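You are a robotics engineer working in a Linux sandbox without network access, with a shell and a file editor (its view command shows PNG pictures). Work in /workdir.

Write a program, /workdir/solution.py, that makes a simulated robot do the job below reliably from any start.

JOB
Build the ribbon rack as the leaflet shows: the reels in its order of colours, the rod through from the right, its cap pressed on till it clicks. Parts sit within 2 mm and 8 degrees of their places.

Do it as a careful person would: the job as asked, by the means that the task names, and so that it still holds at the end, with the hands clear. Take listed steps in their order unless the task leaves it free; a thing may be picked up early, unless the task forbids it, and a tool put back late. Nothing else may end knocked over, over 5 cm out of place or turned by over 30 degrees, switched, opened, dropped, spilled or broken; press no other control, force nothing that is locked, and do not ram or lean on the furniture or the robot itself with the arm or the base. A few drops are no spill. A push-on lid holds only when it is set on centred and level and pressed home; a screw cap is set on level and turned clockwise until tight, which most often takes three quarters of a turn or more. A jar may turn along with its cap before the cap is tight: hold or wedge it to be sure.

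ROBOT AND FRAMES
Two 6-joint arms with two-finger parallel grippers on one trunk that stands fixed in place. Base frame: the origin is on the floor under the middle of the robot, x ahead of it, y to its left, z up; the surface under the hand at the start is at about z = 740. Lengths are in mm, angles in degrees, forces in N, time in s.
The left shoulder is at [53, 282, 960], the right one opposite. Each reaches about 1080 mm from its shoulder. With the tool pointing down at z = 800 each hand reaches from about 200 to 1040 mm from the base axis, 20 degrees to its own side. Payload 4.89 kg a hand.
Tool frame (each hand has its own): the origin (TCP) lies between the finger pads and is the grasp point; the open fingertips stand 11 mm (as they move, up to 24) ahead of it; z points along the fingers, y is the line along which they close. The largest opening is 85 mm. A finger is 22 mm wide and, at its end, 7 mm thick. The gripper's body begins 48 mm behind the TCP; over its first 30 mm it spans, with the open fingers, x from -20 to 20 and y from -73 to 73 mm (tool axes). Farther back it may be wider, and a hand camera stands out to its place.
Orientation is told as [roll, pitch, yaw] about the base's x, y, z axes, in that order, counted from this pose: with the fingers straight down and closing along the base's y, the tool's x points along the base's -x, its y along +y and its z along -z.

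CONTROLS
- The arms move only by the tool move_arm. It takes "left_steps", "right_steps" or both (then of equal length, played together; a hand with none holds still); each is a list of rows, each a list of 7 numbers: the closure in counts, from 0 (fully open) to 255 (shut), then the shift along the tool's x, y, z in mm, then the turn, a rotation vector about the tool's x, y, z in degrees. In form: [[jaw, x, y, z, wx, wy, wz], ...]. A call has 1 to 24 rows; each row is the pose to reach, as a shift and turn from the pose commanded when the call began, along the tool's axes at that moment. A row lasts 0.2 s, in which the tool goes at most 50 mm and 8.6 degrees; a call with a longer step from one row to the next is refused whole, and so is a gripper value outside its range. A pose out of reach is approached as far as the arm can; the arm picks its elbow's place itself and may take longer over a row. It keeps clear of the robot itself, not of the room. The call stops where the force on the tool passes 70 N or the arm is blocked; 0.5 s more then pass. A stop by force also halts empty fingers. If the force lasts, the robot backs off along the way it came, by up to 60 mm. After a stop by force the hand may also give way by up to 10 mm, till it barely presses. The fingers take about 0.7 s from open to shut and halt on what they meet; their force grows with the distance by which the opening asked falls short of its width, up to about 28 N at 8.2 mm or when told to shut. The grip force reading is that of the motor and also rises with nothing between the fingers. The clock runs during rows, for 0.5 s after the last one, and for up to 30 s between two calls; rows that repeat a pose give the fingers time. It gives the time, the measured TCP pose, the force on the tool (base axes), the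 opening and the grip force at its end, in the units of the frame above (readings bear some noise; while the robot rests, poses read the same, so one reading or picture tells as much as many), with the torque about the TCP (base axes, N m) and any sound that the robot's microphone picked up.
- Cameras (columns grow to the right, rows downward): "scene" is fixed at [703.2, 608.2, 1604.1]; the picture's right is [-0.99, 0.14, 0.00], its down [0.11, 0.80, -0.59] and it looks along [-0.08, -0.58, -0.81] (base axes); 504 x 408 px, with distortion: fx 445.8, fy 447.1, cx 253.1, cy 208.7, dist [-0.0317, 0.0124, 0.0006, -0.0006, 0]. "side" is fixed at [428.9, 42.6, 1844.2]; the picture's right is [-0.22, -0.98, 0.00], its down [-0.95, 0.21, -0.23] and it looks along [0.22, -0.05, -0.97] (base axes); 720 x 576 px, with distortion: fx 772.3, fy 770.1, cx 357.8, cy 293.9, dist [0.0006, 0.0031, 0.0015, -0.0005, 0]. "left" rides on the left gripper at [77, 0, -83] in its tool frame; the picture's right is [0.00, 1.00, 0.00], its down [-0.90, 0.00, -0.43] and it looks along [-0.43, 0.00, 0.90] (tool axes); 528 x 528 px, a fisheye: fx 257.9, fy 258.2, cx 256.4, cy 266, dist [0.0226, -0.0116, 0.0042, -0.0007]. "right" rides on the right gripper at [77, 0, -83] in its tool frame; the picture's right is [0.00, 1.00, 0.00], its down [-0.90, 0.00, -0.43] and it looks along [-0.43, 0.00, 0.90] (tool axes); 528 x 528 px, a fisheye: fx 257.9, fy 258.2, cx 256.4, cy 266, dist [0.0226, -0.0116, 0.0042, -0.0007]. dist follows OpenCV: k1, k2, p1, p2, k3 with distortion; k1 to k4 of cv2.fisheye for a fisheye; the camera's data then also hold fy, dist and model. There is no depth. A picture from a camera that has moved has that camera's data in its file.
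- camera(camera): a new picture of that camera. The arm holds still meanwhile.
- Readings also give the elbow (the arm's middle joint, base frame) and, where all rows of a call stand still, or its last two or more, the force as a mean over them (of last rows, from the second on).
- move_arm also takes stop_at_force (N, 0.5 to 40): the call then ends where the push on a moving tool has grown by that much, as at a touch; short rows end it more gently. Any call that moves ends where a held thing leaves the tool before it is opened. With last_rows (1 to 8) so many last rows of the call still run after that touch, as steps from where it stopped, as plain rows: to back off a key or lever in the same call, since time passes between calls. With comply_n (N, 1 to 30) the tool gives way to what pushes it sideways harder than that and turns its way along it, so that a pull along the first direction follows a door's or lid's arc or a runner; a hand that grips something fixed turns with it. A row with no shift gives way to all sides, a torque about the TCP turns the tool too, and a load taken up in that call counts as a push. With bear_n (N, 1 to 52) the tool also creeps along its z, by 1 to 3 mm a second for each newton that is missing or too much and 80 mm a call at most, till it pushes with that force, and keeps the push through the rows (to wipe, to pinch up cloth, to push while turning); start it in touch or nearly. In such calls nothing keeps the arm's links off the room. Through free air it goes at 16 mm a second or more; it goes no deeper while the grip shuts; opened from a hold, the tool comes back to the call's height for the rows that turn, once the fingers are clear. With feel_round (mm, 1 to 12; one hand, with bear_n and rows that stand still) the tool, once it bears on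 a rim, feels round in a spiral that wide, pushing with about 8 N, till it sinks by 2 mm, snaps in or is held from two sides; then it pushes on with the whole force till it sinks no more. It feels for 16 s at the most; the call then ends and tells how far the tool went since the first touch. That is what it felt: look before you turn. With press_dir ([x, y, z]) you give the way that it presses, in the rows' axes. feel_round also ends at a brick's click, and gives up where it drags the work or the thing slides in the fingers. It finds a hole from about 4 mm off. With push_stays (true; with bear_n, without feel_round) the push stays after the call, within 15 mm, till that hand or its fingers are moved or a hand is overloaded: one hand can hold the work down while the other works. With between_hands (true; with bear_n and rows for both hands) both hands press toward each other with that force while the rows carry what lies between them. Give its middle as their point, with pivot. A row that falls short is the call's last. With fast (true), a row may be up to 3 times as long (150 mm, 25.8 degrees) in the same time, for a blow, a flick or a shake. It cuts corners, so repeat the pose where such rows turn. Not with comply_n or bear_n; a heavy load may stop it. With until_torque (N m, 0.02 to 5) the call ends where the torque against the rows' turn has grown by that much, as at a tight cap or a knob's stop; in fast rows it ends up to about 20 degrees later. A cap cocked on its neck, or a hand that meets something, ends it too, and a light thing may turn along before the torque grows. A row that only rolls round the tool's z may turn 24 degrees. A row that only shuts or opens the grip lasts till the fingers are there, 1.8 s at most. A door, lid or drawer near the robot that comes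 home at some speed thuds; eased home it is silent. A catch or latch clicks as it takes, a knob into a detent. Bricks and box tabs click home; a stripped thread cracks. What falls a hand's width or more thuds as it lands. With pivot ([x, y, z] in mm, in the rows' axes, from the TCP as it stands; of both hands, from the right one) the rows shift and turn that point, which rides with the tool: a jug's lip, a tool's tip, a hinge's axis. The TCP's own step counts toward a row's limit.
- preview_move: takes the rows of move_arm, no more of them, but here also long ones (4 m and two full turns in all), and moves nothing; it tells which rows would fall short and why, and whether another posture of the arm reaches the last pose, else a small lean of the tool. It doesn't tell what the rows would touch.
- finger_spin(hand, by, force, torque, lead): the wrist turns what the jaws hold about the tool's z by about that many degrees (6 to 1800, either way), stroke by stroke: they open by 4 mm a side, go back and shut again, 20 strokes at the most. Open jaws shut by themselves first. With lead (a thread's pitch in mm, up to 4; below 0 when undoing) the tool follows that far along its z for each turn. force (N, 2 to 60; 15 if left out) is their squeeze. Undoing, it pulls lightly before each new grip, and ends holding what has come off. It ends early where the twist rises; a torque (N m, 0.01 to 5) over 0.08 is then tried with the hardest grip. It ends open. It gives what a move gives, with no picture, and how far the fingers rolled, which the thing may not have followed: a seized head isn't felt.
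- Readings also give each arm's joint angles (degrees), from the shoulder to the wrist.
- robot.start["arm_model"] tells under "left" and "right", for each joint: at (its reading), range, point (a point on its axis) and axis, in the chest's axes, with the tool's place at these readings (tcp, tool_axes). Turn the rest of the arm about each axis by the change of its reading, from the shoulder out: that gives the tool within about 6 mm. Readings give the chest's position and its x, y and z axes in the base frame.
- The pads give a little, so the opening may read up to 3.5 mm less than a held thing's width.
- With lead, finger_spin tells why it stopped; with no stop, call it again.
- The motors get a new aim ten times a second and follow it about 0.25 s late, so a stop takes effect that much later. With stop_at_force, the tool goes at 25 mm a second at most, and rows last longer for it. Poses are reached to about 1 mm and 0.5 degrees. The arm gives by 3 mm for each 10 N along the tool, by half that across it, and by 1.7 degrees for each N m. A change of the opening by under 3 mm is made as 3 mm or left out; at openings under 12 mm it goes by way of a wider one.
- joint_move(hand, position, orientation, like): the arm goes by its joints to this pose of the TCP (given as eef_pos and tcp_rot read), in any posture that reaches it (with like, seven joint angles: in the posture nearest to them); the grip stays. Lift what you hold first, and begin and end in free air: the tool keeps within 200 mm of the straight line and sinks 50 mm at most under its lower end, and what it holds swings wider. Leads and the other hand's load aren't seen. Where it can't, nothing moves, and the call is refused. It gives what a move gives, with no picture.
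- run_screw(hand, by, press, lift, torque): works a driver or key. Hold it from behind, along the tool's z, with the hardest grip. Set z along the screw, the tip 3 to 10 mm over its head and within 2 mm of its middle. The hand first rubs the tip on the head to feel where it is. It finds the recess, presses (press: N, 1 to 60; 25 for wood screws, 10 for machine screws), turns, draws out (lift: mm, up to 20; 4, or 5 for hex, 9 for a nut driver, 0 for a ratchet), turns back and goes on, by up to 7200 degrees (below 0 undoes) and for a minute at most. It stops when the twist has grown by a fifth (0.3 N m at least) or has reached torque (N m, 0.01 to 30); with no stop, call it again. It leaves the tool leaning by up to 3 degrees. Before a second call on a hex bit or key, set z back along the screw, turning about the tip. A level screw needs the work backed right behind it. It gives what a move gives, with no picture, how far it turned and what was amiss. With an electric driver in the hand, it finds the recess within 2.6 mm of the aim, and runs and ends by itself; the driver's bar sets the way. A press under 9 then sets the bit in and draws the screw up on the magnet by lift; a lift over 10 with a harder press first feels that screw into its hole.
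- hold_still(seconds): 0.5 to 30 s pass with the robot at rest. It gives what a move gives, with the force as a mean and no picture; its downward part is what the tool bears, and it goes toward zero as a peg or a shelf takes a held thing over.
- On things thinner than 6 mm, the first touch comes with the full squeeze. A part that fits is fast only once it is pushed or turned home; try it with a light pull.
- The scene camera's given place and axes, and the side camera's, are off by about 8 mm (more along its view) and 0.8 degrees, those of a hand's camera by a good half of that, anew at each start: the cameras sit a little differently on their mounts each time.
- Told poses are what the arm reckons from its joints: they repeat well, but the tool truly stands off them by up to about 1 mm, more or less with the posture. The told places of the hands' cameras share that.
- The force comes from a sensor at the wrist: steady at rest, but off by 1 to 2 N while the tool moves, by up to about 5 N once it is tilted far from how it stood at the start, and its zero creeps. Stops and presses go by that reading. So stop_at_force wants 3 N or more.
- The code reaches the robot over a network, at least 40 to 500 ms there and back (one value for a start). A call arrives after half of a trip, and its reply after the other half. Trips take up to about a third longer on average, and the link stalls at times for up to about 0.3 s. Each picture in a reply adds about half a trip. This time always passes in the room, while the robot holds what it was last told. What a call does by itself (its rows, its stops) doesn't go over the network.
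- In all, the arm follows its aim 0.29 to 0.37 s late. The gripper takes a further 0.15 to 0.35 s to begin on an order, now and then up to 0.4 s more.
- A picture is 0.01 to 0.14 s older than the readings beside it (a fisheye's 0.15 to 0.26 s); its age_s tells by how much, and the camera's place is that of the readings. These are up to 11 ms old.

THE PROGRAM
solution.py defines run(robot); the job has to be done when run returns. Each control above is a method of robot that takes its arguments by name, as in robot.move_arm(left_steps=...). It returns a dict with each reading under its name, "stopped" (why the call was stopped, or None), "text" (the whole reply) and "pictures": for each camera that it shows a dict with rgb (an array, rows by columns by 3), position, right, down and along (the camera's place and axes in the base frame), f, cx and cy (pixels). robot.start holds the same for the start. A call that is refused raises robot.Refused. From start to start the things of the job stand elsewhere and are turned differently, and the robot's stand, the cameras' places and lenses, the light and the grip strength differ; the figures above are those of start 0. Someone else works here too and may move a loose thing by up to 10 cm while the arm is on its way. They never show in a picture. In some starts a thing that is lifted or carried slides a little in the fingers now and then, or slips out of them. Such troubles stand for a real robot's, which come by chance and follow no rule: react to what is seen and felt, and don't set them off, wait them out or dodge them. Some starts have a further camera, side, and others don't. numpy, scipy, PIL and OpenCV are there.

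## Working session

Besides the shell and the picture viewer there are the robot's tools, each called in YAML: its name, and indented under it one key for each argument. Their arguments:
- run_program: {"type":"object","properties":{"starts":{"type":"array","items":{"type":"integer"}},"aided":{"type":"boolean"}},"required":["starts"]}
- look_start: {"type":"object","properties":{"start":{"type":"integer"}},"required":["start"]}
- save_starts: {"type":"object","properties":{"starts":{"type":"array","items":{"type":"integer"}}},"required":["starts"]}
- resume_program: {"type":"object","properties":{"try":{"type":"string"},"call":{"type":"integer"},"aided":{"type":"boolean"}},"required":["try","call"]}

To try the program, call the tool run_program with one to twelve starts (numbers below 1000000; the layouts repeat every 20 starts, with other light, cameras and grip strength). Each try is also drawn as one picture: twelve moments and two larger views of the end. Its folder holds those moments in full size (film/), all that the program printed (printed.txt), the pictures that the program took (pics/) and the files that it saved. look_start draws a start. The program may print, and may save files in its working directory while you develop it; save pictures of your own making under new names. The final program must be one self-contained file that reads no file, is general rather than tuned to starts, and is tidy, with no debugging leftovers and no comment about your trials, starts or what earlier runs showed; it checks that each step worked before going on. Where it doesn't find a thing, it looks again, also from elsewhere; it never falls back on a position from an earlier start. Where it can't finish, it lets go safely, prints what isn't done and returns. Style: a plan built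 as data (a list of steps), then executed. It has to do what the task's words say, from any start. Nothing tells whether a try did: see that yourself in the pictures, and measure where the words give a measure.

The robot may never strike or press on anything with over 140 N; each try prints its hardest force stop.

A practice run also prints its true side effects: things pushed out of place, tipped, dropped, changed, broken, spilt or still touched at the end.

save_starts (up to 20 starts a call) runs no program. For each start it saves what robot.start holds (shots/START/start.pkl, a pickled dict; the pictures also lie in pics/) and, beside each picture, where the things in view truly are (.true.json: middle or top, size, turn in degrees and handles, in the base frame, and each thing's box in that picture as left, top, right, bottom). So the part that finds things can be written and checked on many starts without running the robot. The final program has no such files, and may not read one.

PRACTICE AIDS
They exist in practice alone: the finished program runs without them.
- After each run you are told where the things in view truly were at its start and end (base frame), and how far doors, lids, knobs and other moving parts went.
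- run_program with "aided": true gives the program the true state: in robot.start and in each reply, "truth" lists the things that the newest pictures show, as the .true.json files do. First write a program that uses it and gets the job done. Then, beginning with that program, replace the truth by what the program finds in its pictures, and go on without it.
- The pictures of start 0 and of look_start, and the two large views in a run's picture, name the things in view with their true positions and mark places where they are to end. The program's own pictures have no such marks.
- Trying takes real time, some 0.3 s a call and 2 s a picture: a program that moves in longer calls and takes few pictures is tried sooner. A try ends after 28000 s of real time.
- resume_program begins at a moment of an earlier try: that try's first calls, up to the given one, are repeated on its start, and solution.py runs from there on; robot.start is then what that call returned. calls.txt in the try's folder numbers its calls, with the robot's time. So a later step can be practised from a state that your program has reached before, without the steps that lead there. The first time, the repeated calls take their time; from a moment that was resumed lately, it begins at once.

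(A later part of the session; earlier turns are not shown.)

```bash
cd /workdir && cat tail_dev.py; cat mx.py; cat t_case.py; cat sm.py
```

```text
# ---- dev tail ----
import pickle, time, os, json, traceback, sys
np.set_printoptions(precision=1, suppress=True, linewidth=200)
CFG = json.load(open('/workdir/cfg.json'))
LOG = open('log.txt', 'w'); STATES = open('states.pkl', 'wb')
D = type('D', (), dict(n=0, bench=None, t=0.0, truth=None, cpu=0))
def log(*a): print(f'[{D.n} {D.t:.0f}s]', *a, file=LOG, flush=True)
def dump(b):
    return dict(table=b.table, done=set(b.done), things={k: {f: getattr(t, f) for f in ('pose', 'leeway', 'seat', 'home')} for k, t in b.things.items()},
                hands={h.side: dict(mount=h.mount, offset=h.offset, jaw=h.jaw, load=h.load and h.load.name, held=h.held, pinch=h.pinch and dict(vars(h.pinch)), backing=h.backing) for h in b.hands},
                readings={k: v for k, v in b.left.link.readings.items() if k not in ('pictures',)})
def restore(b, s):
    b.table = s['table']; b.done = s.get('done', set())
    for k, v in s['things'].items(): b.things[k].__dict__.update(v)
    for h in b.hands:
        h.__dict__.update(s['hands'][h.side]); h.load = h.load and b.things[h.load]; h.pinch = h.pinch and Pinch(**h.pinch)
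_call = Link.call
RNG = np.random.default_rng(int(os.getcwd().split('start')[-1]) + CFG.get('seed', 0))
DROPS = {}   # rows of carrying before the fingers open
for word, (count, rows) in CFG.get('drops', {}).items():
    names = [p.title for p in PLAN if p.seat is not None and word in p.title]
    for name in RNG.permutation(names)[:count]: DROPS[str(name)] = RNG.uniform(0.05, 1) * rows
def fumble(a):
    for h in D.bench.hands:
        rows = a.get(h.side + '_steps')
        if rows and h.load and h.load.name in DROPS and ('stop_at_force' not in a or h.load.kind is ROD):
            name = h.load.name; i = max(1, int(DROPS[name]) + 1); DROPS[name] -= len(rows)
            if i < min(len(rows), 13):
                del DROPS[name]; jaw = int(max(0, 255 * (1 - (h.pinch.width + 16) / 85)))
                on = (rows[i:i + 3] + [rows[:i + 3][-1]] * 5)[:5]
                a[h.side + '_steps'] = rows[:i] + [[jaw, *r[1:]] for r in on] + [[255, *on[-1][1:]]] * 5
                a.pop('stop_at_force', None)
                return True
def call(self, control, **a):
    if D.bench: pickle.dump((D.n, dump(D.bench)), STATES); STATES.flush()
    fumbled = control == 'move_arm' and D.bench and fumble(a)
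    r = _call(self, control, **a); D.n += 1; D.t = r.get('time', D.t)
    if fumbled: r['stopped'] = 'practice drop'
    if control == 'camera': D.truth = r.get('truth')
    heard = [l for l in r['text'].split('\n') if 'heard' in l or 'sound' in l]
    if r.get('stopped') or heard or ('left_steps' in a and 'right_steps' in a):
        sides = [s for s in ('left', 'right') if s + '_steps' in a]
        log('  !', (r.get('stopped') or '')[:75], heard, *[(s, np.array(r[s + '_eef_pos']), np.array(r[s + '_force'])) for s in sides])
    return r
Link.call = call
def versus(t):
    names = {'base': 'rack base'}
    own = names.get(t.name) or {CHEEK: 'end cheek', DIVIDER: 'divider', REEL: 'ribbon reel'}.get(t.kind)
    c = [np.array(q['centre']) for q in (D.truth or []) if q['name'] == own and 'centre' in q]
    if not c or t.pose is None: return ''
    e = min((t.middle - q for q in c), key=norm)
    return f'err{e}'
_near = Search.near
def near(self, at, *a, **k):
    t = time.process_time(); g = _near(self, at, *a, **k); D.last = f'm{g.merit:.2f} q{g.quality:.2f} n{g.support} moved{place(g.pose, g.shape.middle) - place(at, g.shape.middle)} {gap(g.pose, at)[1]:.1f}deg cpu{time.process_time() - t:.1f}'
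    return g
Search.near = near
def wrapm(cls, name, after):
    f = getattr(cls, name) if cls else globals()[name]
    def g(*a, **k):
        r = None
        try:
            r = f(*a, **k); return r
        finally:
            try: after(r, *a, **k)
            except Exception as e: log('logfail', name, repr(e))
    if cls: setattr(cls, name, g)
    else: globals()[name] = g
wrapm(Bench, 'shows', lambda r, b, t, *a, **k: log('  sight', t.name, D.last, versus(t)))
wrapm(Bench, 'shows_held', lambda r, b, h, *a: log('  held', h.load.name, D.last, versus(h.load), 'w', h.width))
wrapm(Bench, 'search', lambda r, b, t, v, rests, *a, **k: log('  search', t.name, len(v), 'views', 'rests' if rests else 'free', *[f'{g.merit:.2f}{g.pose[:3, 3].round()}' for g in r[:3]]))
wrapm(Bench, 'find', lambda r, b, t: log('  find', t.name, t.leeway is not None, versus(t)))
wrapm(None, 'choose_grip', lambda g, b, t, p, *a, **k: log('  grip', t.name, f'w{p.width}+{p.slack}', g and f"{g.hand.side} c{g.cost:.1f} t{tilt(g.start @ g.tool):.0f}/{tilt(g.goal @ g.tool):.0f} s{g.short:.0f}"))
wrapm(Hand, 'fingers', lambda r, h, o: log('  fingers', h.side, o, '->', h.width))
_print = print
def print(*a, **k):
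    if not k: log('PRINT', *a)
    _print(*a, **k)
_init = Bench.__init__
def init(self, robot):
    _init(self, robot); D.bench = self
    res = CFG.get('resume')
    if res:
        f = open(f"/workdir/runs/{res['try']}/states.pkl", 'rb')
        while True:
            n, s = pickle.load(f)
            if n == res['call']: break
        restore(self, s); D.n = n
        for p in PLAN:
            if p.seat is not None and p.title in self.done: self.things[p.title].home = p.seat
        self.left.link.clicked = 'cap' in self.done
        if 'step' in res: self.done = {p.title for p in PLAN[:[p.title for p in PLAN].index(res['step'])]}
    if CFG.get('until'): PLAN[:] = PLAN[:[p.title for p in PLAN].index(CFG['until']) + 1]
Bench.__init__ = init
_carry = carry_out
def carry_out(b, step):
    log('STEP', step.title, f'cpu {time.process_time():.0f}'); return _carry(b, step)
wrapm(Bench, 'in_rack', lambda g, b, t, v: log('  in_rack', t.name, len(v), f'q{g.quality:.2f} n{g.support}', place(inverse(b.base.pose) @ g.pose, t.shape.middle) - place(t.home, t.shape.middle)))
_run = run
def run(robot):
    try: _run(robot)
    except Exception:
        log(traceback.format_exc()); _print('CRASH', traceback.format_exc()[-300:])
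    if D.bench: pickle.dump((D.n, dump(D.bench)), STATES); STATES.flush()
    log('END', f'cpu {time.process_time():.0f} rss {__import__("resource").getrusage(0).ru_maxrss >> 10}')
# usage: mx.py RUN:call[:thing] ... [-r] [-hN] : one crop (about the thing, or the middle) from each, with the world as known after that call
from ov import *
ims=[]; raw='-r' in sys.argv; half=([int(a[2:]) for a in sys.argv if a.startswith('-h')] or [140])[0]; k=max(1,round(280/half)); cache={}
for a in [a for a in sys.argv[1:] if a[0]!='-']:
    r,n,*name=a.split(':'); n=int(n); run=glob.glob(f'/workdir/runs/{r}*')[0].split('/')[-1]
    S=cache.get(run) or cache.setdefault(run,states(run)); b,v=view_at(run,n,S)
    im=draw(v,[] if raw else [(t.shape,t.pose) for t in b.known(b.room)]+[(b.things[x].shape,b.things[x].pose) for x in name if b.things[x].leeway is None],scale=k)
    c=v.project(b.things[name[0]].middle) if name else np.array([264,280]); c=np.clip((c*k).astype(int),half*k,(528-half)*k)
    im=im[c[1]-half*k:c[1]+half*k,c[0]-half*k:c[0]+half*k].copy(); cv2.putText(im,a,(5,20),0,.6,(0,255,255),2); ims.append(im)
m=min(len(ims),3 if len(ims)!=4 else 2)
while len(ims)%m: ims.append(ims[0]*0)
cv2.imwrite('/workdir/v/a.png',np.vstack([np.hstack(ims[i:i+m]) for i in range(0,len(ims),m)]))
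# usage: t_case.py RUN:call:thing ... : what the planner does with a part as it lay
from ov import *
import time
for a in sys.argv[1:]:
    r,n,name=a.split(':'); run=glob.glob(f'/workdir/runs/{r}*')[0].split('/')[-1]; b=bench_at(states(run)[int(n)]); t=b.things[name]; k=t.kind; t.spurned=[]
    if t.leeway is None: t.leeway=LOOSE
    print(a,t.middle.round(),t.pose[2,:3].round(2))
    show=lambda g:g and f"{g.hand.side} c{g.cost:.1f} t{tilt(g.start @ g.tool):.0f}/{tilt(g.goal @ g.tool):.0f}"
    rack=b.base.pose; t0=time.time()
    goals=[rack@t.home@turn(X,l)@w for l in k.leans for w in k.twins]
    print('  seat',show(choose_grip(b,t,k.pinches[0],goals,rack[:3,:3]@k.approach,{'cap':[b.left],'rod':[b.right]}.get(name))),round(time.time()-t0,1))
    spots=free_spots(b,t,np.array([540,40]))[:12:8]
    for slack,p in itertools.product((18,8),k.pinches):
        t0=time.time(); g=choose_grip(b,t,replace(p,slack=slack),[x for s in spots for x in resting_poses(k,s,p.onto)],18*Z)
        print('  ',p.width,slack,show(g),round(time.time()-t0,1))
# usage: sm.py RUNPREFIX : summary of the logs of a run
import sys,glob,re
for d in sorted(glob.glob(f'/workdir/runs/{sys.argv[1]}*'),key=lambda d:int(d.split('start')[-1])):
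    L=open(d+'/log.txt').read().split('\n'); step=None; touches={}
    for l in L:
        if 'STEP' in l: step=l.split('STEP ')[1].split(' cpu')[0]
        if 'force on the tool' in l: touches[step]=touches.get(step,0)+1
    low=lambda key,k:min([float(x) for l in L if key in l for x in re.findall(rf' {k}(\d\.\d+)',l)[:1]] or [9])
    print('==',d.split('/')[-1],L[-2],'touch',{k.replace('divider ','d').replace(' cheek','C').replace(' reel',''):v for k,v in touches.items() if v>1 or 'div' not in k and 'cheek' not in k and k!='cap'},
          'min m base',low('sight base','m'),'held',low('held','m'),'q cap',low('in_rack cap','q'),'rod',low('in_rack rod','q'))
    last=None
    for l in L:
        if 'PRINT' in l or 'Error' in l:
            t=l.split('] ',1)[-1]
            if t!=last and 'is built' not in t: print('    ',l[:150])
            last=t
```

```bash
cd /workdir && export OMP_NUM_THREADS=1 OPENBLAS_NUM_THREADS=1; python3 sm.py 019; for s in 113 114; do echo "=== $s"; grep -n "STEP cap" runs/019_start$s/log.txt | head -1; awk '/STEP cap/{f=1} f' runs/019_start$s/log.txt | cut -c1-170 | head -40; done
```

```text
== 019_start112 [490 1234s] END cpu 238 rss 267 touch {'purple': 1} min m base 0.96 held 1.16 q cap 0.98 rod 0.44
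     [78 210s] PRINT right cheek: the right cheek has left the left hand
     [121 308s] PRINT divider 3: the divider 3 has left the left hand
     [181 443s] PRINT divider 6: the divider 6 has left the left hand
     [223 566s] PRINT red reel: the red reel has left the right hand
     [281 712s] PRINT blue reel: the blue reel has left the right hand
     [363 903s] PRINT rod: the rod has left the right hand
     [458 1127s] PRINT ruler: the ruler has left the left hand
     [462 1136s] PRINT ruler: no hand can get at the ruler
     [490 1234s] PRINT not done: ruler, centring rod and reels
== 019_start113 [632 1417s] END cpu 195 rss 273 touch {'rightC': 2, 'yellow': 8, 'pink': 7} min m base 0.47 held 0.74 q cap 0.05 rod 0.44
     [70 177s] PRINT right cheek: the right cheek has left the left hand
     [165 390s] PRINT divider 4: the divider 4 has left the left hand
     [354 801s] PRINT blue reel: the blue reel has left the right hand
     [369 843s] PRINT purple reel: the purple reel has left the right hand
     [444 995s] PRINT rod: the rod has left the right hand
     [491 1109s] PRINT cap: the cap has left the left hand
     [508 1157s] PRINT cap: the cap does not show in the fingers
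     [632 1417s] PRINT not done: cap, ruler, centring rod and reels
== 019_start114 [595 1588s] END cpu 221 rss 264 touch {'d2': 2, 'orange': 1, 'purple': 1} min m base 0.88 held 0.7 q cap 0.05 rod 0.5
     [71 207s] PRINT right cheek: the right cheek has left the left hand
     [122 345s] PRINT divider 2: the divider 2 has left the left hand
     [158 444s] PRINT divider 3: the divider 3 has left the left hand
     [230 631s] PRINT orange reel: the orange reel has left the right hand
     [288 792s] PRINT blue reel: the blue reel has left the right hand
     [368 1005s] PRINT rod: the rod has left the right hand
     [415 1138s] PRINT cap: the cap has left the left hand
     [432 1189s] PRINT cap: the cap does not show in the fingers
     [539 1446s] PRINT cap: the cap could not be gripped
     [555 1484s] PRINT cap: the cap does not show in the fingers
     [595 1588s] PRINT not done: cap, ruler, centring rod and reels
== 019_start115 [551 1349s] END cpu 208 rss 273 touch {'d1': 5, 'purple': 1} min m base 0.74 held 1.04 q cap 0.24 rod 0.35
     [61 167s] PRINT right cheek: the right cheek has left the left hand
     [149 352s] PRINT divider 3: the divider 3 has left the left hand
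     [204 500s] PRINT divider 6: the divider 6 has left the left hand
     [254 637s] PRINT orange reel: the orange reel has left the right hand
     [323 813s] PRINT purple reel: the purple reel has left the right hand
     [378 947s] PRINT rod: the rod has left the right hand
     [443 1096s] PRINT cap: the cap has left the left hand
     [500 1224s] PRINT ruler: the ruler has left the left hand
== 019_start116 [282 694s] END cpu 139 rss 288 touch {} min m base 1.03 held 1.15 q cap 9 rod 9
     [73 180s] PRINT divider 1: the divider 1 has left the left hand
     [93 237s] PRINT divider 1: the divider 1 has left the right hand
     [163 388s] PRINT divider 5: the divider 5 has left the left hand
     [173 412s] PRINT divider 5: the divider 5 does not sit in its place
     [202 499s] PRINT divider 5: the divider 5 is not where it was
     [233 575s] PRINT divider 5: the divider 5 could not be gripped
     [279 685s] PRINT divider 5: the divider 5 is not where it was
     [282 694s] PRINT not done: divider 5, divider 6, red reel, orange reel, yellow reel, green reel, blue reel, purple reel, pink reel, the check before t
== 019_start117 [536 1454s] END cpu 195 rss 265 touch {'green': 1} min m base 0.96 held 1.15 q cap 0.85 rod 0.42
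     [46 138s] PRINT left cheek: the left cheek has left the left hand
     [98 285s] PRINT divider 1: the divider 1 has left the left hand
     [161 446s] PRINT divider 4: the divider 4 has left the right hand
     [214 593s] PRINT red reel: the red reel has left the right hand
     [282 770s] PRINT blue reel: the blue reel has left the right hand
     [359 977s] PRINT rod: the rod has left the right hand
     [453 1230s] PRINT ruler: the ruler has left the right hand
== 019_start118 [128 356s] END cpu 93 rss 275 touch {} min m base 1.07 held 1.28 q cap 9 rod 9
     [62 179s] PRINT right cheek: the right cheek has left the left hand
     [91 254s] PRINT divider 2: the divider 2 has left the left hand
     [105 285s] PRINT divider 2: no hand can get at the divider 2
     [128 356s] PRINT not done: divider 2, divider 3, divider 4, divider 5, divider 6, red reel, orange reel, yellow reel, green reel, blue reel, purple re
== 019_start119 [462 1240s] END cpu 171 rss 271 touch {} min m base 0.75 held 1.14 q cap 0.29 rod 0.33
     [62 176s] PRINT right cheek: the right cheek has left the left hand
     [95 256s] PRINT divider 2: the divider 2 has left the left hand
     [174 443s] PRINT divider 6: the divider 6 has left the left hand
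     [219 568s] PRINT yellow reel: the yellow reel has left the right hand
     [251 672s] PRINT blue reel: the blue reel has left the right hand
     [328 878s] PRINT rod: the rod has left the right hand
     [375 1012s] PRINT cap: the cap has left the left hand
     [426 1146s] PRINT ruler: the ruler has left the right hand
=== 113
351:[483 1081s] STEP cap cpu 164
[483 1081s] STEP cap cpu 164
[483 1081s]   grip cap w22+18 left c6.6 t53/38 s0
[486 1096s]   sight cap m1.81 q0.90 n44 moved[ 1.   0.1 -0.3] 0.0deg cpu0.1 
[488 1100s]   sight cap m1.80 q0.85 n22 moved[-3.   1.2 -0.2] 0.0deg cpu0.1 
[490 1104s]   fingers left 0 -> 22.0
[491 1109s]   ! practice drop [] ('left', array([590.6, -27.5, 794.4]), array([-0.3, -1.2,  0.6]))
[491 1109s] PRINT cap: the cap has left the left hand
[496 1121s]   in_rack cap 1 q0.05 n1 [-12.1   0.    0. ]
[496 1121s]   search cap 1 views rests 1.83[ 605. -158.  751.] 0.65[672. 132. 789.] -0.07[604. -52. 751.]
[496 1121s]   find cap True 
[496 1121s] STEP cap cpu 168
[496 1121s]   grip cap w22+18 left c2.2 t17/8 s0
[500 1138s]   sight cap m1.71 q0.57 n28 moved[ 0.5  0.9 -0.1] 0.2deg cpu0.1 
[502 1141s]   sight cap m1.60 q0.58 n28 moved[0.3 1.3 0.1] 2.1deg cpu0.1 
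[504 1144s]   fingers left 0 -> 20.7
[508 1157s]   held cap m0.74 q0.47 n15 moved[ 1.7 -3.5 -1.5] 0.0deg cpu0.1  w 20.7
[508 1157s] PRINT cap: the cap does not show in the fingers
[513 1169s]   held cap m1.26 q0.50 n16 moved[ 1.1 -3.  -1. ] 0.1deg cpu0.1  w 20.7
[515 1173s]   fingers left 28 -> 27.9
[517 1175s]   sight cap m1.76 q0.58 n28 moved[-2.7  1.5 -0. ] 0.6deg cpu0.1 
[517 1175s] STEP cap cpu 172
[517 1175s]   grip cap w22+18 left c1.4 t4/4 s0
[519 1180s]   sight cap m1.71 q0.56 n27 moved[0.  0.4 0. ] 0.6deg cpu0.1 
[521 1183s]   sight cap m1.46 q0.42 n20 moved[0.6 0.9 0. ] 4.0deg cpu0.1 
[523 1186s]   fingers left 0 -> 22.0
[527 1196s]   held cap m0.78 q0.47 n15 moved[ 0.4 -2.7 -2.5] 0.0deg cpu0.1  w 22.0
[527 1196s] PRINT cap: the cap does not show in the fingers
[532 1208s]   held cap m1.36 q0.56 n18 moved[ 0.  -3.1 -2.8] 0.1deg cpu0.1  w 22.0
[534 1212s]   fingers left 28 -> 27.6
[536 1214s]   sight cap m1.78 q0.62 n30 moved[ 3.6  1.2 -0. ] 0.0deg cpu0.1 
[536 1214s] STEP cap cpu 175
[536 1214s]   grip cap w22+18 left c1.4 t4/4 s0
[538 1219s]   sight cap m1.77 q0.62 n30 moved[-0.   0.1  0. ] 0.8deg cpu0.1 
[540 1222s]   sight cap m1.58 q0.52 n25 moved[ 0.4  0.8 -0. ] 1.6deg cpu0.1 
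[541 1224s]   fingers left 0 -> 22.0
[545 1234s]   held cap m0.94 q0.59 n19 moved[ 0.4 -2.5 -2.4] 0.1deg cpu0.1  w 22.0
[545 1234s]   sight base m0.47 q0.46 n13 moved[ 0.6 -1.4  0.1] 0.9deg cpu0.5 err[-0.2 -0.6 -0.2]
[547 1237s]   sight base m1.23 q0.68 n443 moved[-0.5 -0.9  0.7] 0.2deg cpu0.5 err[-0.8 -1.6  0.1]
[550 1242s]   held cap m0.77 q0.47 n15 moved[ 0.  -0.3  1.5] 0.0deg cpu0.1  w 21.7
[550 1242s] PRINT cap: the cap does not show in the fingers
=== 114
299:[407 1108s] STEP cap cpu 164
[407 1108s] STEP cap cpu 164
[407 1108s]   grip cap w22+18 left c8.3 t41/49 s0
[411 1125s]   sight cap m2.03 q0.90 n44 moved[ 0.3 -0.1 -0.3] 0.0deg cpu0.1 
[413 1130s]   sight cap m1.96 q0.76 n26 moved[0.5 0.  0.1] 0.0deg cpu0.1 
[414 1132s]   fingers left 0 -> 22.1
[415 1138s]   ! practice drop [] ('left', array([719.8, -99.9, 860.1]), array([ 1.5,  1.4, -1. ]))
[415 1138s] PRINT cap: the cap has left the left hand
[420 1151s]   in_rack cap 1 q0.05 n1 [-10.3   0.    0. ]
[420 1151s]   search cap 1 views rests 1.70[864. -44. 751.] 0.71[ 715. -114.  837.] 0.65[697.  84. 790.]
[420 1151s]   find cap True 
[420 1151s] STEP cap cpu 167
[420 1151s]   grip cap w22+18 left c2.3 t17/7 s0
[423 1165s]   sight cap m1.65 q0.57 n28 moved[ 0.1 -0.4 -0.1] 0.2deg cpu0.1 
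[425 1169s]   sight cap m1.32 q0.58 n28 moved[-0.3 -0.3  0.1] 0.2deg cpu0.1 
[426 1172s]   fingers left 0 -> 21.2
[432 1189s]   held cap m0.75 q0.48 n14 moved[-0.4 -0.5 -1.3] 0.0deg cpu0.1  w 21.2
[432 1189s] PRINT cap: the cap does not show in the fingers
[438 1204s]   held cap m1.25 q0.52 n15 moved[-0.6 -0.4 -1.4] 0.0deg cpu0.1  w 21.2
[440 1209s]   fingers left 28 -> 28.3
[442 1211s]   sight cap m1.63 q0.56 n27 moved[-3.6  1.8 -0. ] 1.4deg cpu0.1 
[442 1211s] STEP cap cpu 170
[442 1211s]   grip cap w22+18 left c1.2 t17/7 s0
[444 1217s]   sight cap m1.58 q0.52 n25 moved[-0.1  0.3 -0.1] 1.4deg cpu0.1 
[446 1221s]   sight cap m1.53 q0.54 n26 moved[ 0.6 -0.8 -0.1] 8.9deg cpu0.1 
[447 1223s]   grip cap w22+18 left c1.3 t17/7 s0
[450 1234s]   sight cap m1.41 q0.54 n32 moved[-0.6 -0.3  0.1] 6.0deg cpu0.1 
[450 1234s]   grip cap w22+18 left c1.3 t8/7 s0
[453 1245s]   sight cap m1.65 q0.58 n28 moved[ 0.3  1.1 -0.1] 0.1deg cpu0.1 
[455 1249s]   sight cap m1.40 q0.46 n22 moved[-0.2 -0.4 -0.1] 0.9deg cpu0.1 
[456 1252s]   fingers left 0 -> 22.1
[461 1264s]   held cap m0.80 q0.52 n17 moved[ 0.5 -1.6 -1.4] 0.1deg cpu0.1  w 22.1
[461 1264s] PRINT cap: the cap does not show in the fingers
[467 1279s]   held cap m1.27 q0.52 n17 moved[ 0.6 -2.2 -2.1] 0.1deg cpu0.1  w 22.1
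[469 1284s]   fingers left 28 -> 27.9
[471 1286s]   sight cap m1.59 q0.50 n24 moved[ 0.1  2.1 -0.1] 2.2deg cpu0.1 
[471 1286s] STEP cap cpu 178
[471 1286s]   grip cap w22+18 left c1.2 t17/7 s0
[473 1292s]   sight cap m1.61 q0.54 n26 moved[ 0.1 -0.2 -0.1] 7.1deg cpu0.1 
[473 1292s]   grip cap w22+18 left c1.3 t17/7 s0
[475 1297s]   sight cap m1.56 q0.47 n23 moved[ 0.1 -0.  -0.1] 0.7deg cpu0.1 
```

```bash
cd /workdir && export OMP_NUM_THREADS=1 OPENBLAS_NUM_THREADS=1; python3 mx.py 019_start113:499:cap 019_start113:501:cap 019_start113:507:cap 019_start114:422:cap 019_start114:424:cap 019_start114:431:cap -h70
```

```text
Traceback (most recent call last):
  File "/workdir/mx.py", line 6, in <module>
    S=cache.get(run) or cache.setdefault(run,states(run)); b,v=view_at(run,n,S)
                                                               ~~~~~~~^^^^^^^^^
  File "/workdir/ov.py", line 18, in view_at
    f=files[cams.index(n)-len(cams)]
            ~~~~~~~~~~^^^
ValueError: 499 is not in list
```

View /workdir/v/a.png

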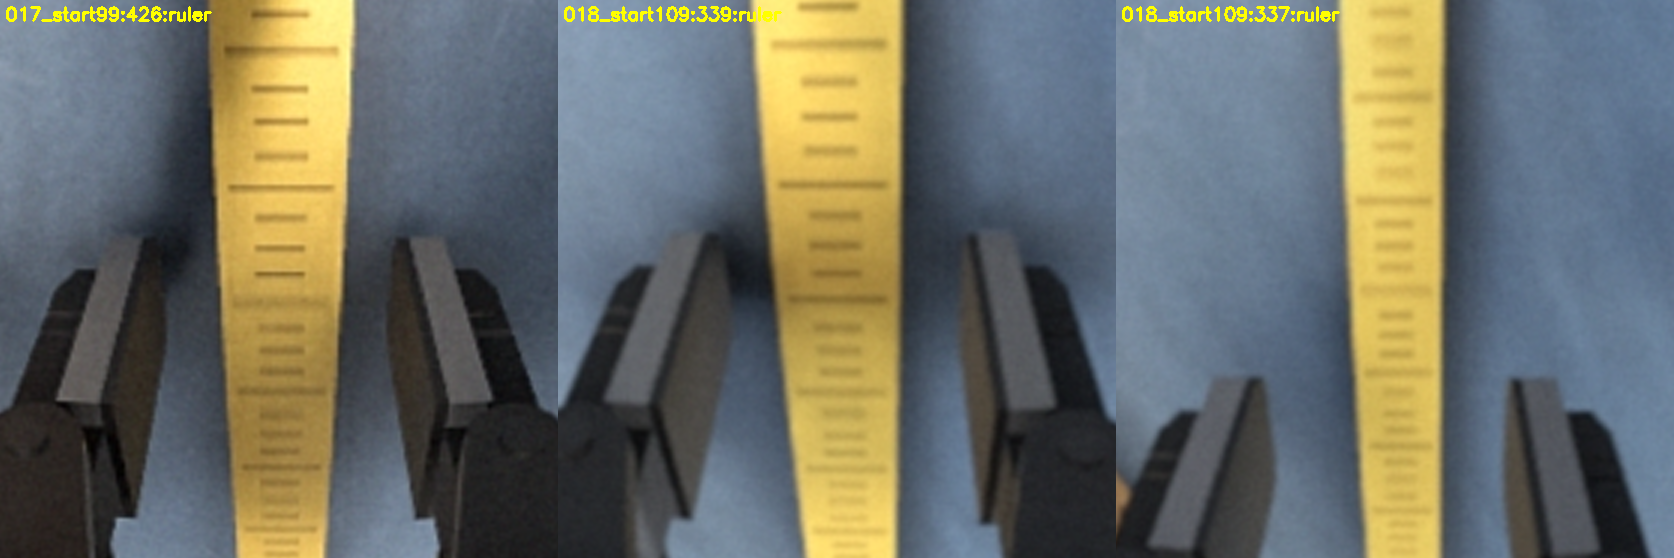

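```bash
cd /workdir && export OMP_NUM_THREADS=1 OPENBLAS_NUM_THREADS=1; python3 mx.py 019_start113:500:cap 019_start113:502:cap 019_start113:508:cap 019_start114:423:cap 019_start114:425:cap 019_start114:432:cap -h70
```

```text
(no output)
```

View /workdir/v/a.png

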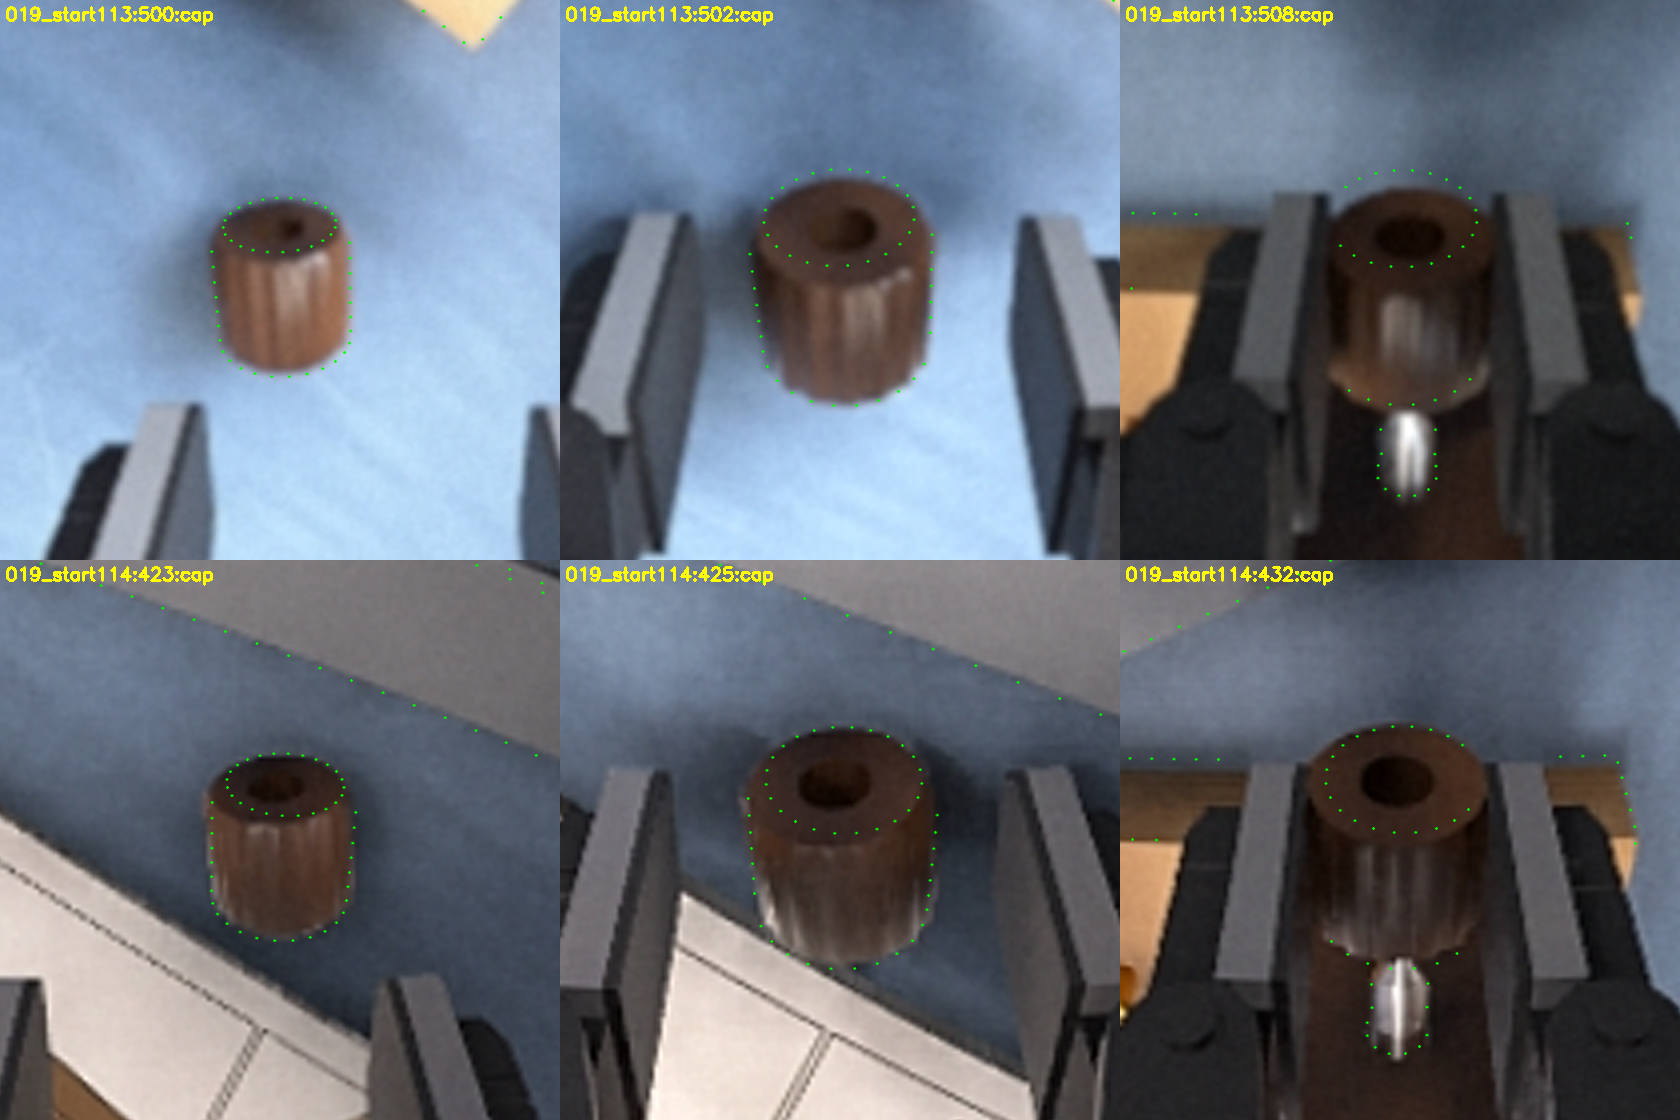

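```bash
cd /workdir && export OMP_NUM_THREADS=1 OPENBLAS_NUM_THREADS=1; awk '/ruler has left/{f=1} f' runs/019_start112/log.txt | cut -c1-170 | head -16; echo; awk '/divider 2 has left/{f=1} f' runs/019_start118/log.txt | cut -c1-170 | head -24; echo;  awk '/divider 5 has left/{f=1} f' runs/019_start116/log.txt | cut -c1-190 | head -60
```

```text
[458 1127s] PRINT ruler: the ruler has left the left hand
[462 1136s]   in_rack ruler 1 q0.99 n140 [-0.3  0.8  0.2]
[462 1136s]   search ruler 1 views rests 1.77[709.   9. 761.] 1.72[707.  10. 762.] 1.59[707.   8. 761.]
[462 1136s]   find ruler True 
[462 1136s] STEP ruler cpu 178
[462 1136s]   grip ruler w18+18 None
[462 1136s]   grip ruler w18+18 None
[462 1136s]   grip ruler w10+18 None
[462 1136s]   grip ruler w18+8 None
[462 1136s]   grip ruler w10+8 None
[462 1136s] PRINT ruler: no hand can get at the ruler
[466 1150s]   in_rack ruler 1 q1.00 n141 [-0.7  0.7  0.2]
[466 1150s]   search ruler 1 views rests 1.76[708.   9. 761.] 1.76[708.   9. 761.] 1.60[707.   8. 761.]
[466 1150s]   find ruler True 
[466 1150s] STEP ruler cpu 187
[466 1150s]   grip ruler w18+18 None

[91 254s] PRINT divider 2: the divider 2 has left the left hand
[95 263s]   in_rack divider 2 1 q0.36 n13 [-1.8 -0.  -0.1]
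[95 263s]   search divider 2 1 views rests 1.70[838. 118. 764.] 0.96[661.  27. 748.] 0.95[660.  66. 747.]
[95 263s]   find divider 2 True err[ 1.3  0.5 -0. ]
[95 263s] STEP divider 2 cpu 59
[95 263s]   grip divider 2 w48+18 None
[95 263s]   grip divider 2 w48+18 None
[95 263s]   grip divider 2 w66+18 None
[95 263s]   grip divider 2 w5+18 left c1.0 t4/4 s0
[97 269s]   sight divider 2 m1.91 q0.98 n51 moved[-1.4  0.2  0. ] 0.2deg cpu0.1 err[-0.1  0.7  0. ]
[99 274s]   sight divider 2 m1.87 q0.98 n53 moved[ 1.  -0.3  0. ] 0.2deg cpu0.1 err[0.9 0.4 0. ]
[100 276s]   fingers left 0 -> 4.9
[101 278s]   ! stopped in row 4 (left hand): the held thing left the tool; the commanded p [] ('left', array([751.9,  93.4, 872. ]), array([ 0.5, -0.1,  0.1]))
[101 278s] PRINT divider 2: the divider 2 has left the left hand
[105 285s]   in_rack divider 2 1 q0.28 n17 [-2.6  0.  -0.1]
[105 285s]   search divider 2 1 views rests 2.20[831. 137. 743.] 2.20[831. 137. 743.] 2.20[831. 137. 743.]
[105 285s]   find divider 2 True err[ 0.4 -0.4  0.6]
[105 285s] STEP divider 2 cpu 61
[105 285s]   grip divider 2 w48+18 None
[105 285s]   grip divider 2 w48+18 None
[105 285s]   grip divider 2 w66+18 None
[105 285s]   grip divider 2 w5+18 None
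[105 285s]   grip divider 2 w48+8 None
[105 285s]   grip divider 2 w66+8 None

[163 388s] PRINT divider 5: the divider 5 has left the left hand
[169 404s]   in_rack divider 5 1 q0.89 n32 [-0.6 -0.  -0. ]
[169 404s]   search divider 5 1 views rests 1.49[728. -24. 748.] 1.43[715. -24. 763.] 1.37[706. -24. 740.]
[169 404s]   find divider 5 True err[14.  -0.1 -1.1]
[169 404s] STEP divider 5 cpu 83
[173 412s]   sight base m1.72 q0.84 n1444 moved[-0.3  0.3  0.3] 0.4deg cpu0.6 err[0.4 0.5 0.1]
[173 412s]   in_rack divider 5 2 q0.53 n42 [ 0.2  0.  -0. ]
[173 412s] PRINT divider 5: the divider 5 does not sit in its place
[177 418s]   in_rack divider 5 1 q0.88 n30 [-0.2 -0.  -0. ]
[177 418s]   search divider 5 1 views rests 1.48[728. -24. 748.] 1.39[707. -24. 740.] 1.38[708. -24. 744.]
[179 425s]   in_rack divider 5 2 q0.52 n53 [-0.6 -0.1 -0.1]
[179 425s]   search divider 5 2 views rests 1.12[728. -23. 748.] 1.01[712. -17. 744.] 0.96[705. -23. 740.]
[179 425s]   in_rack divider 5 2 q0.52 n53 [-0.6 -0.1 -0.1]
[179 425s]   search divider 5 2 views free 1.12[728. -23. 748.] 0.57[693.  11. 773.] -1.48[708. -24. 747.]
[182 442s]   in_rack divider 5 3 q0.37 n60 [-0.1  0.1 -0. ]
[182 442s]   search divider 5 3 views rests 0.97[728. -25. 748.] 0.94[705. -24. 741.] 0.92[713. -16. 743.]
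[182 442s]   in_rack divider 5 3 q0.37 n60 [-0.1  0.1 -0. ]
[182 442s]   search divider 5 3 views free 0.97[728. -25. 748.] -0.44[745. -24. 770.] -0.86[701. -24. 794.]
[200 487s]   in_rack divider 5 11 q0.38 n150 [0.3 0.6 0.3]
[200 487s]   search divider 5 11 views rests 0.98[728. -24. 748.] 0.47[300.   8. 764.] 0.46[300.   9. 764.]
[200 487s]   in_rack divider 5 11 q0.38 n150 [0.3 0.6 0.3]
[200 487s]   search divider 5 11 views free 1.34[290.  54. 771.] 1.26[302.  62. 800.] 0.98[728. -24. 748.]
[200 487s]   find divider 5 True err[-414.9   51.8    7.3]
[200 487s] STEP divider 5 cpu 114
[200 487s]   grip divider 5 w48+18 left c4.5 t48/19 s0
[202 499s]   sight divider 5 m-0.42 q0.00 n0 moved[0.2 0.3 0.2] 0.6deg cpu0.2 err[-414.9   51.8    7.3]
[202 499s] PRINT divider 5: the divider 5 is not where it was
[206 507s]   in_rack divider 5 1 q0.00 n0 [-0.  0. -0.]
[206 507s]   search divider 5 1 views rests 1.46[ 273. -112.  764.] 1.44[278.  35. 802.] 1.40[274.  40. 766.]
[206 507s]   find divider 5 True err[-440.6  -54.8  -18. ]
[206 507s] STEP divider 5 cpu 117
[206 507s]   grip divider 5 w48+18 None
[206 507s]   grip divider 5 w48+18 None
[206 507s]   grip divider 5 w66+18 None
[206 507s]   grip divider 5 w5+18 right c0.6 t8/8 s0
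[209 521s]   sight divider 5 m0.97 q0.34 n26 moved[-0.8  0.9  0. ] 0.6deg cpu0.1 err[-441.4  -53.8  -18. ]
[211 525s]   sight divider 5 m1.07 q0.36 n27 moved[-1.  -3.8 -0. ] 0.2deg cpu0.1 err[-442.4  -57.6  -18. ]
[213 529s]   fingers right 0 -> 0.0
[214 530s]   fingers right 23 -> 22.8
[215 532s]   grip divider 5 w5+18 right c0.7 t7/8 s0
[218 541s]   sight divider 5 m1.33 q0.55 n23 moved[-14.3  -0.8   0. ] 0.5deg cpu0.1 err[-456.7  -58.5  -18. ]
[218 541s]   grip divider 5 w5+18 right c0.7 t7/8 s0
[221 550s]   sight divider 5 m0.70 q0.20 n15 moved[9.3 2.1 0. ] 3.2deg cpu0.1 err[-456.7  -58.5  -18. ]
[221 550s] PRINT divider 5: the divider 5 is not where it was
[225 558s]   in_rack divider 5 1 q0.00 n0 [-0.  0. -0.]
[225 558s]   search divider 5 1 views rests 1.48[ 236. -143.  785.] 1.21[ 237. -136.  764.] 0.99[ 254. -116.  764.]
[225 558s]   find divider 5 True err[-477.1  -86.7    8.7]
[225 558s] STEP divider 5 cpu 121
[225 558s]   grip divider 5 w48+18 None
[225 558s]   grip divider 5 w48+18 None
[225 558s]   grip divider 5 w66+18 None
[225 558s]   grip divider 5 w5+18 right c1.0 t8/15 s0
[227 567s]   sight divider 5 m1.47 q0.63 n48 moved[-8.1  2.9 -2.5] 7.1deg cpu0.1 err[-485.1  -83.8    6.2]
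[227 567s]   grip divider 5 w5+18 right c0.9 t11/11 s0
[229 570s]   sight divider 5 m1.44 q0.61 n46 moved[-5.   2.1 -2. ] 9.4deg cpu0.2 err[-490.2  -81.7    4.2]
[229 570s]   grip divider 5 w5+18 right c0.8 t14/8 s0
[231 572s]   sight divider 5 m1.42 q0.59 n45 moved[-8.1  9.6  9.4] 6.4deg cpu0.2 err[-498.3  -72.1   13.6]
[231 572s]   grip divider 5 w5+18 right c0.8 t8/8 s0
[233 575s]   sight divider 5 m1.55 q0.67 n51 moved[-6.2 -1.2 -1.8] 1.7deg cpu0.2 err[-504.4  -73.4   11.8]
[233 575s] PRINT divider 5: the divider 5 could not be gripped
```

```bash
cd /workdir && export OMP_NUM_THREADS=1 OPENBLAS_NUM_THREADS=1; python3 mx.py "019_start112:462:ruler" "019_start118:105:divider 2" "019_start116:169:divider 5" "019_start116:179:divider 5" "019_start116:182:divider 5" "019_start116:206:divider 5"
```

```text
(no output)
```

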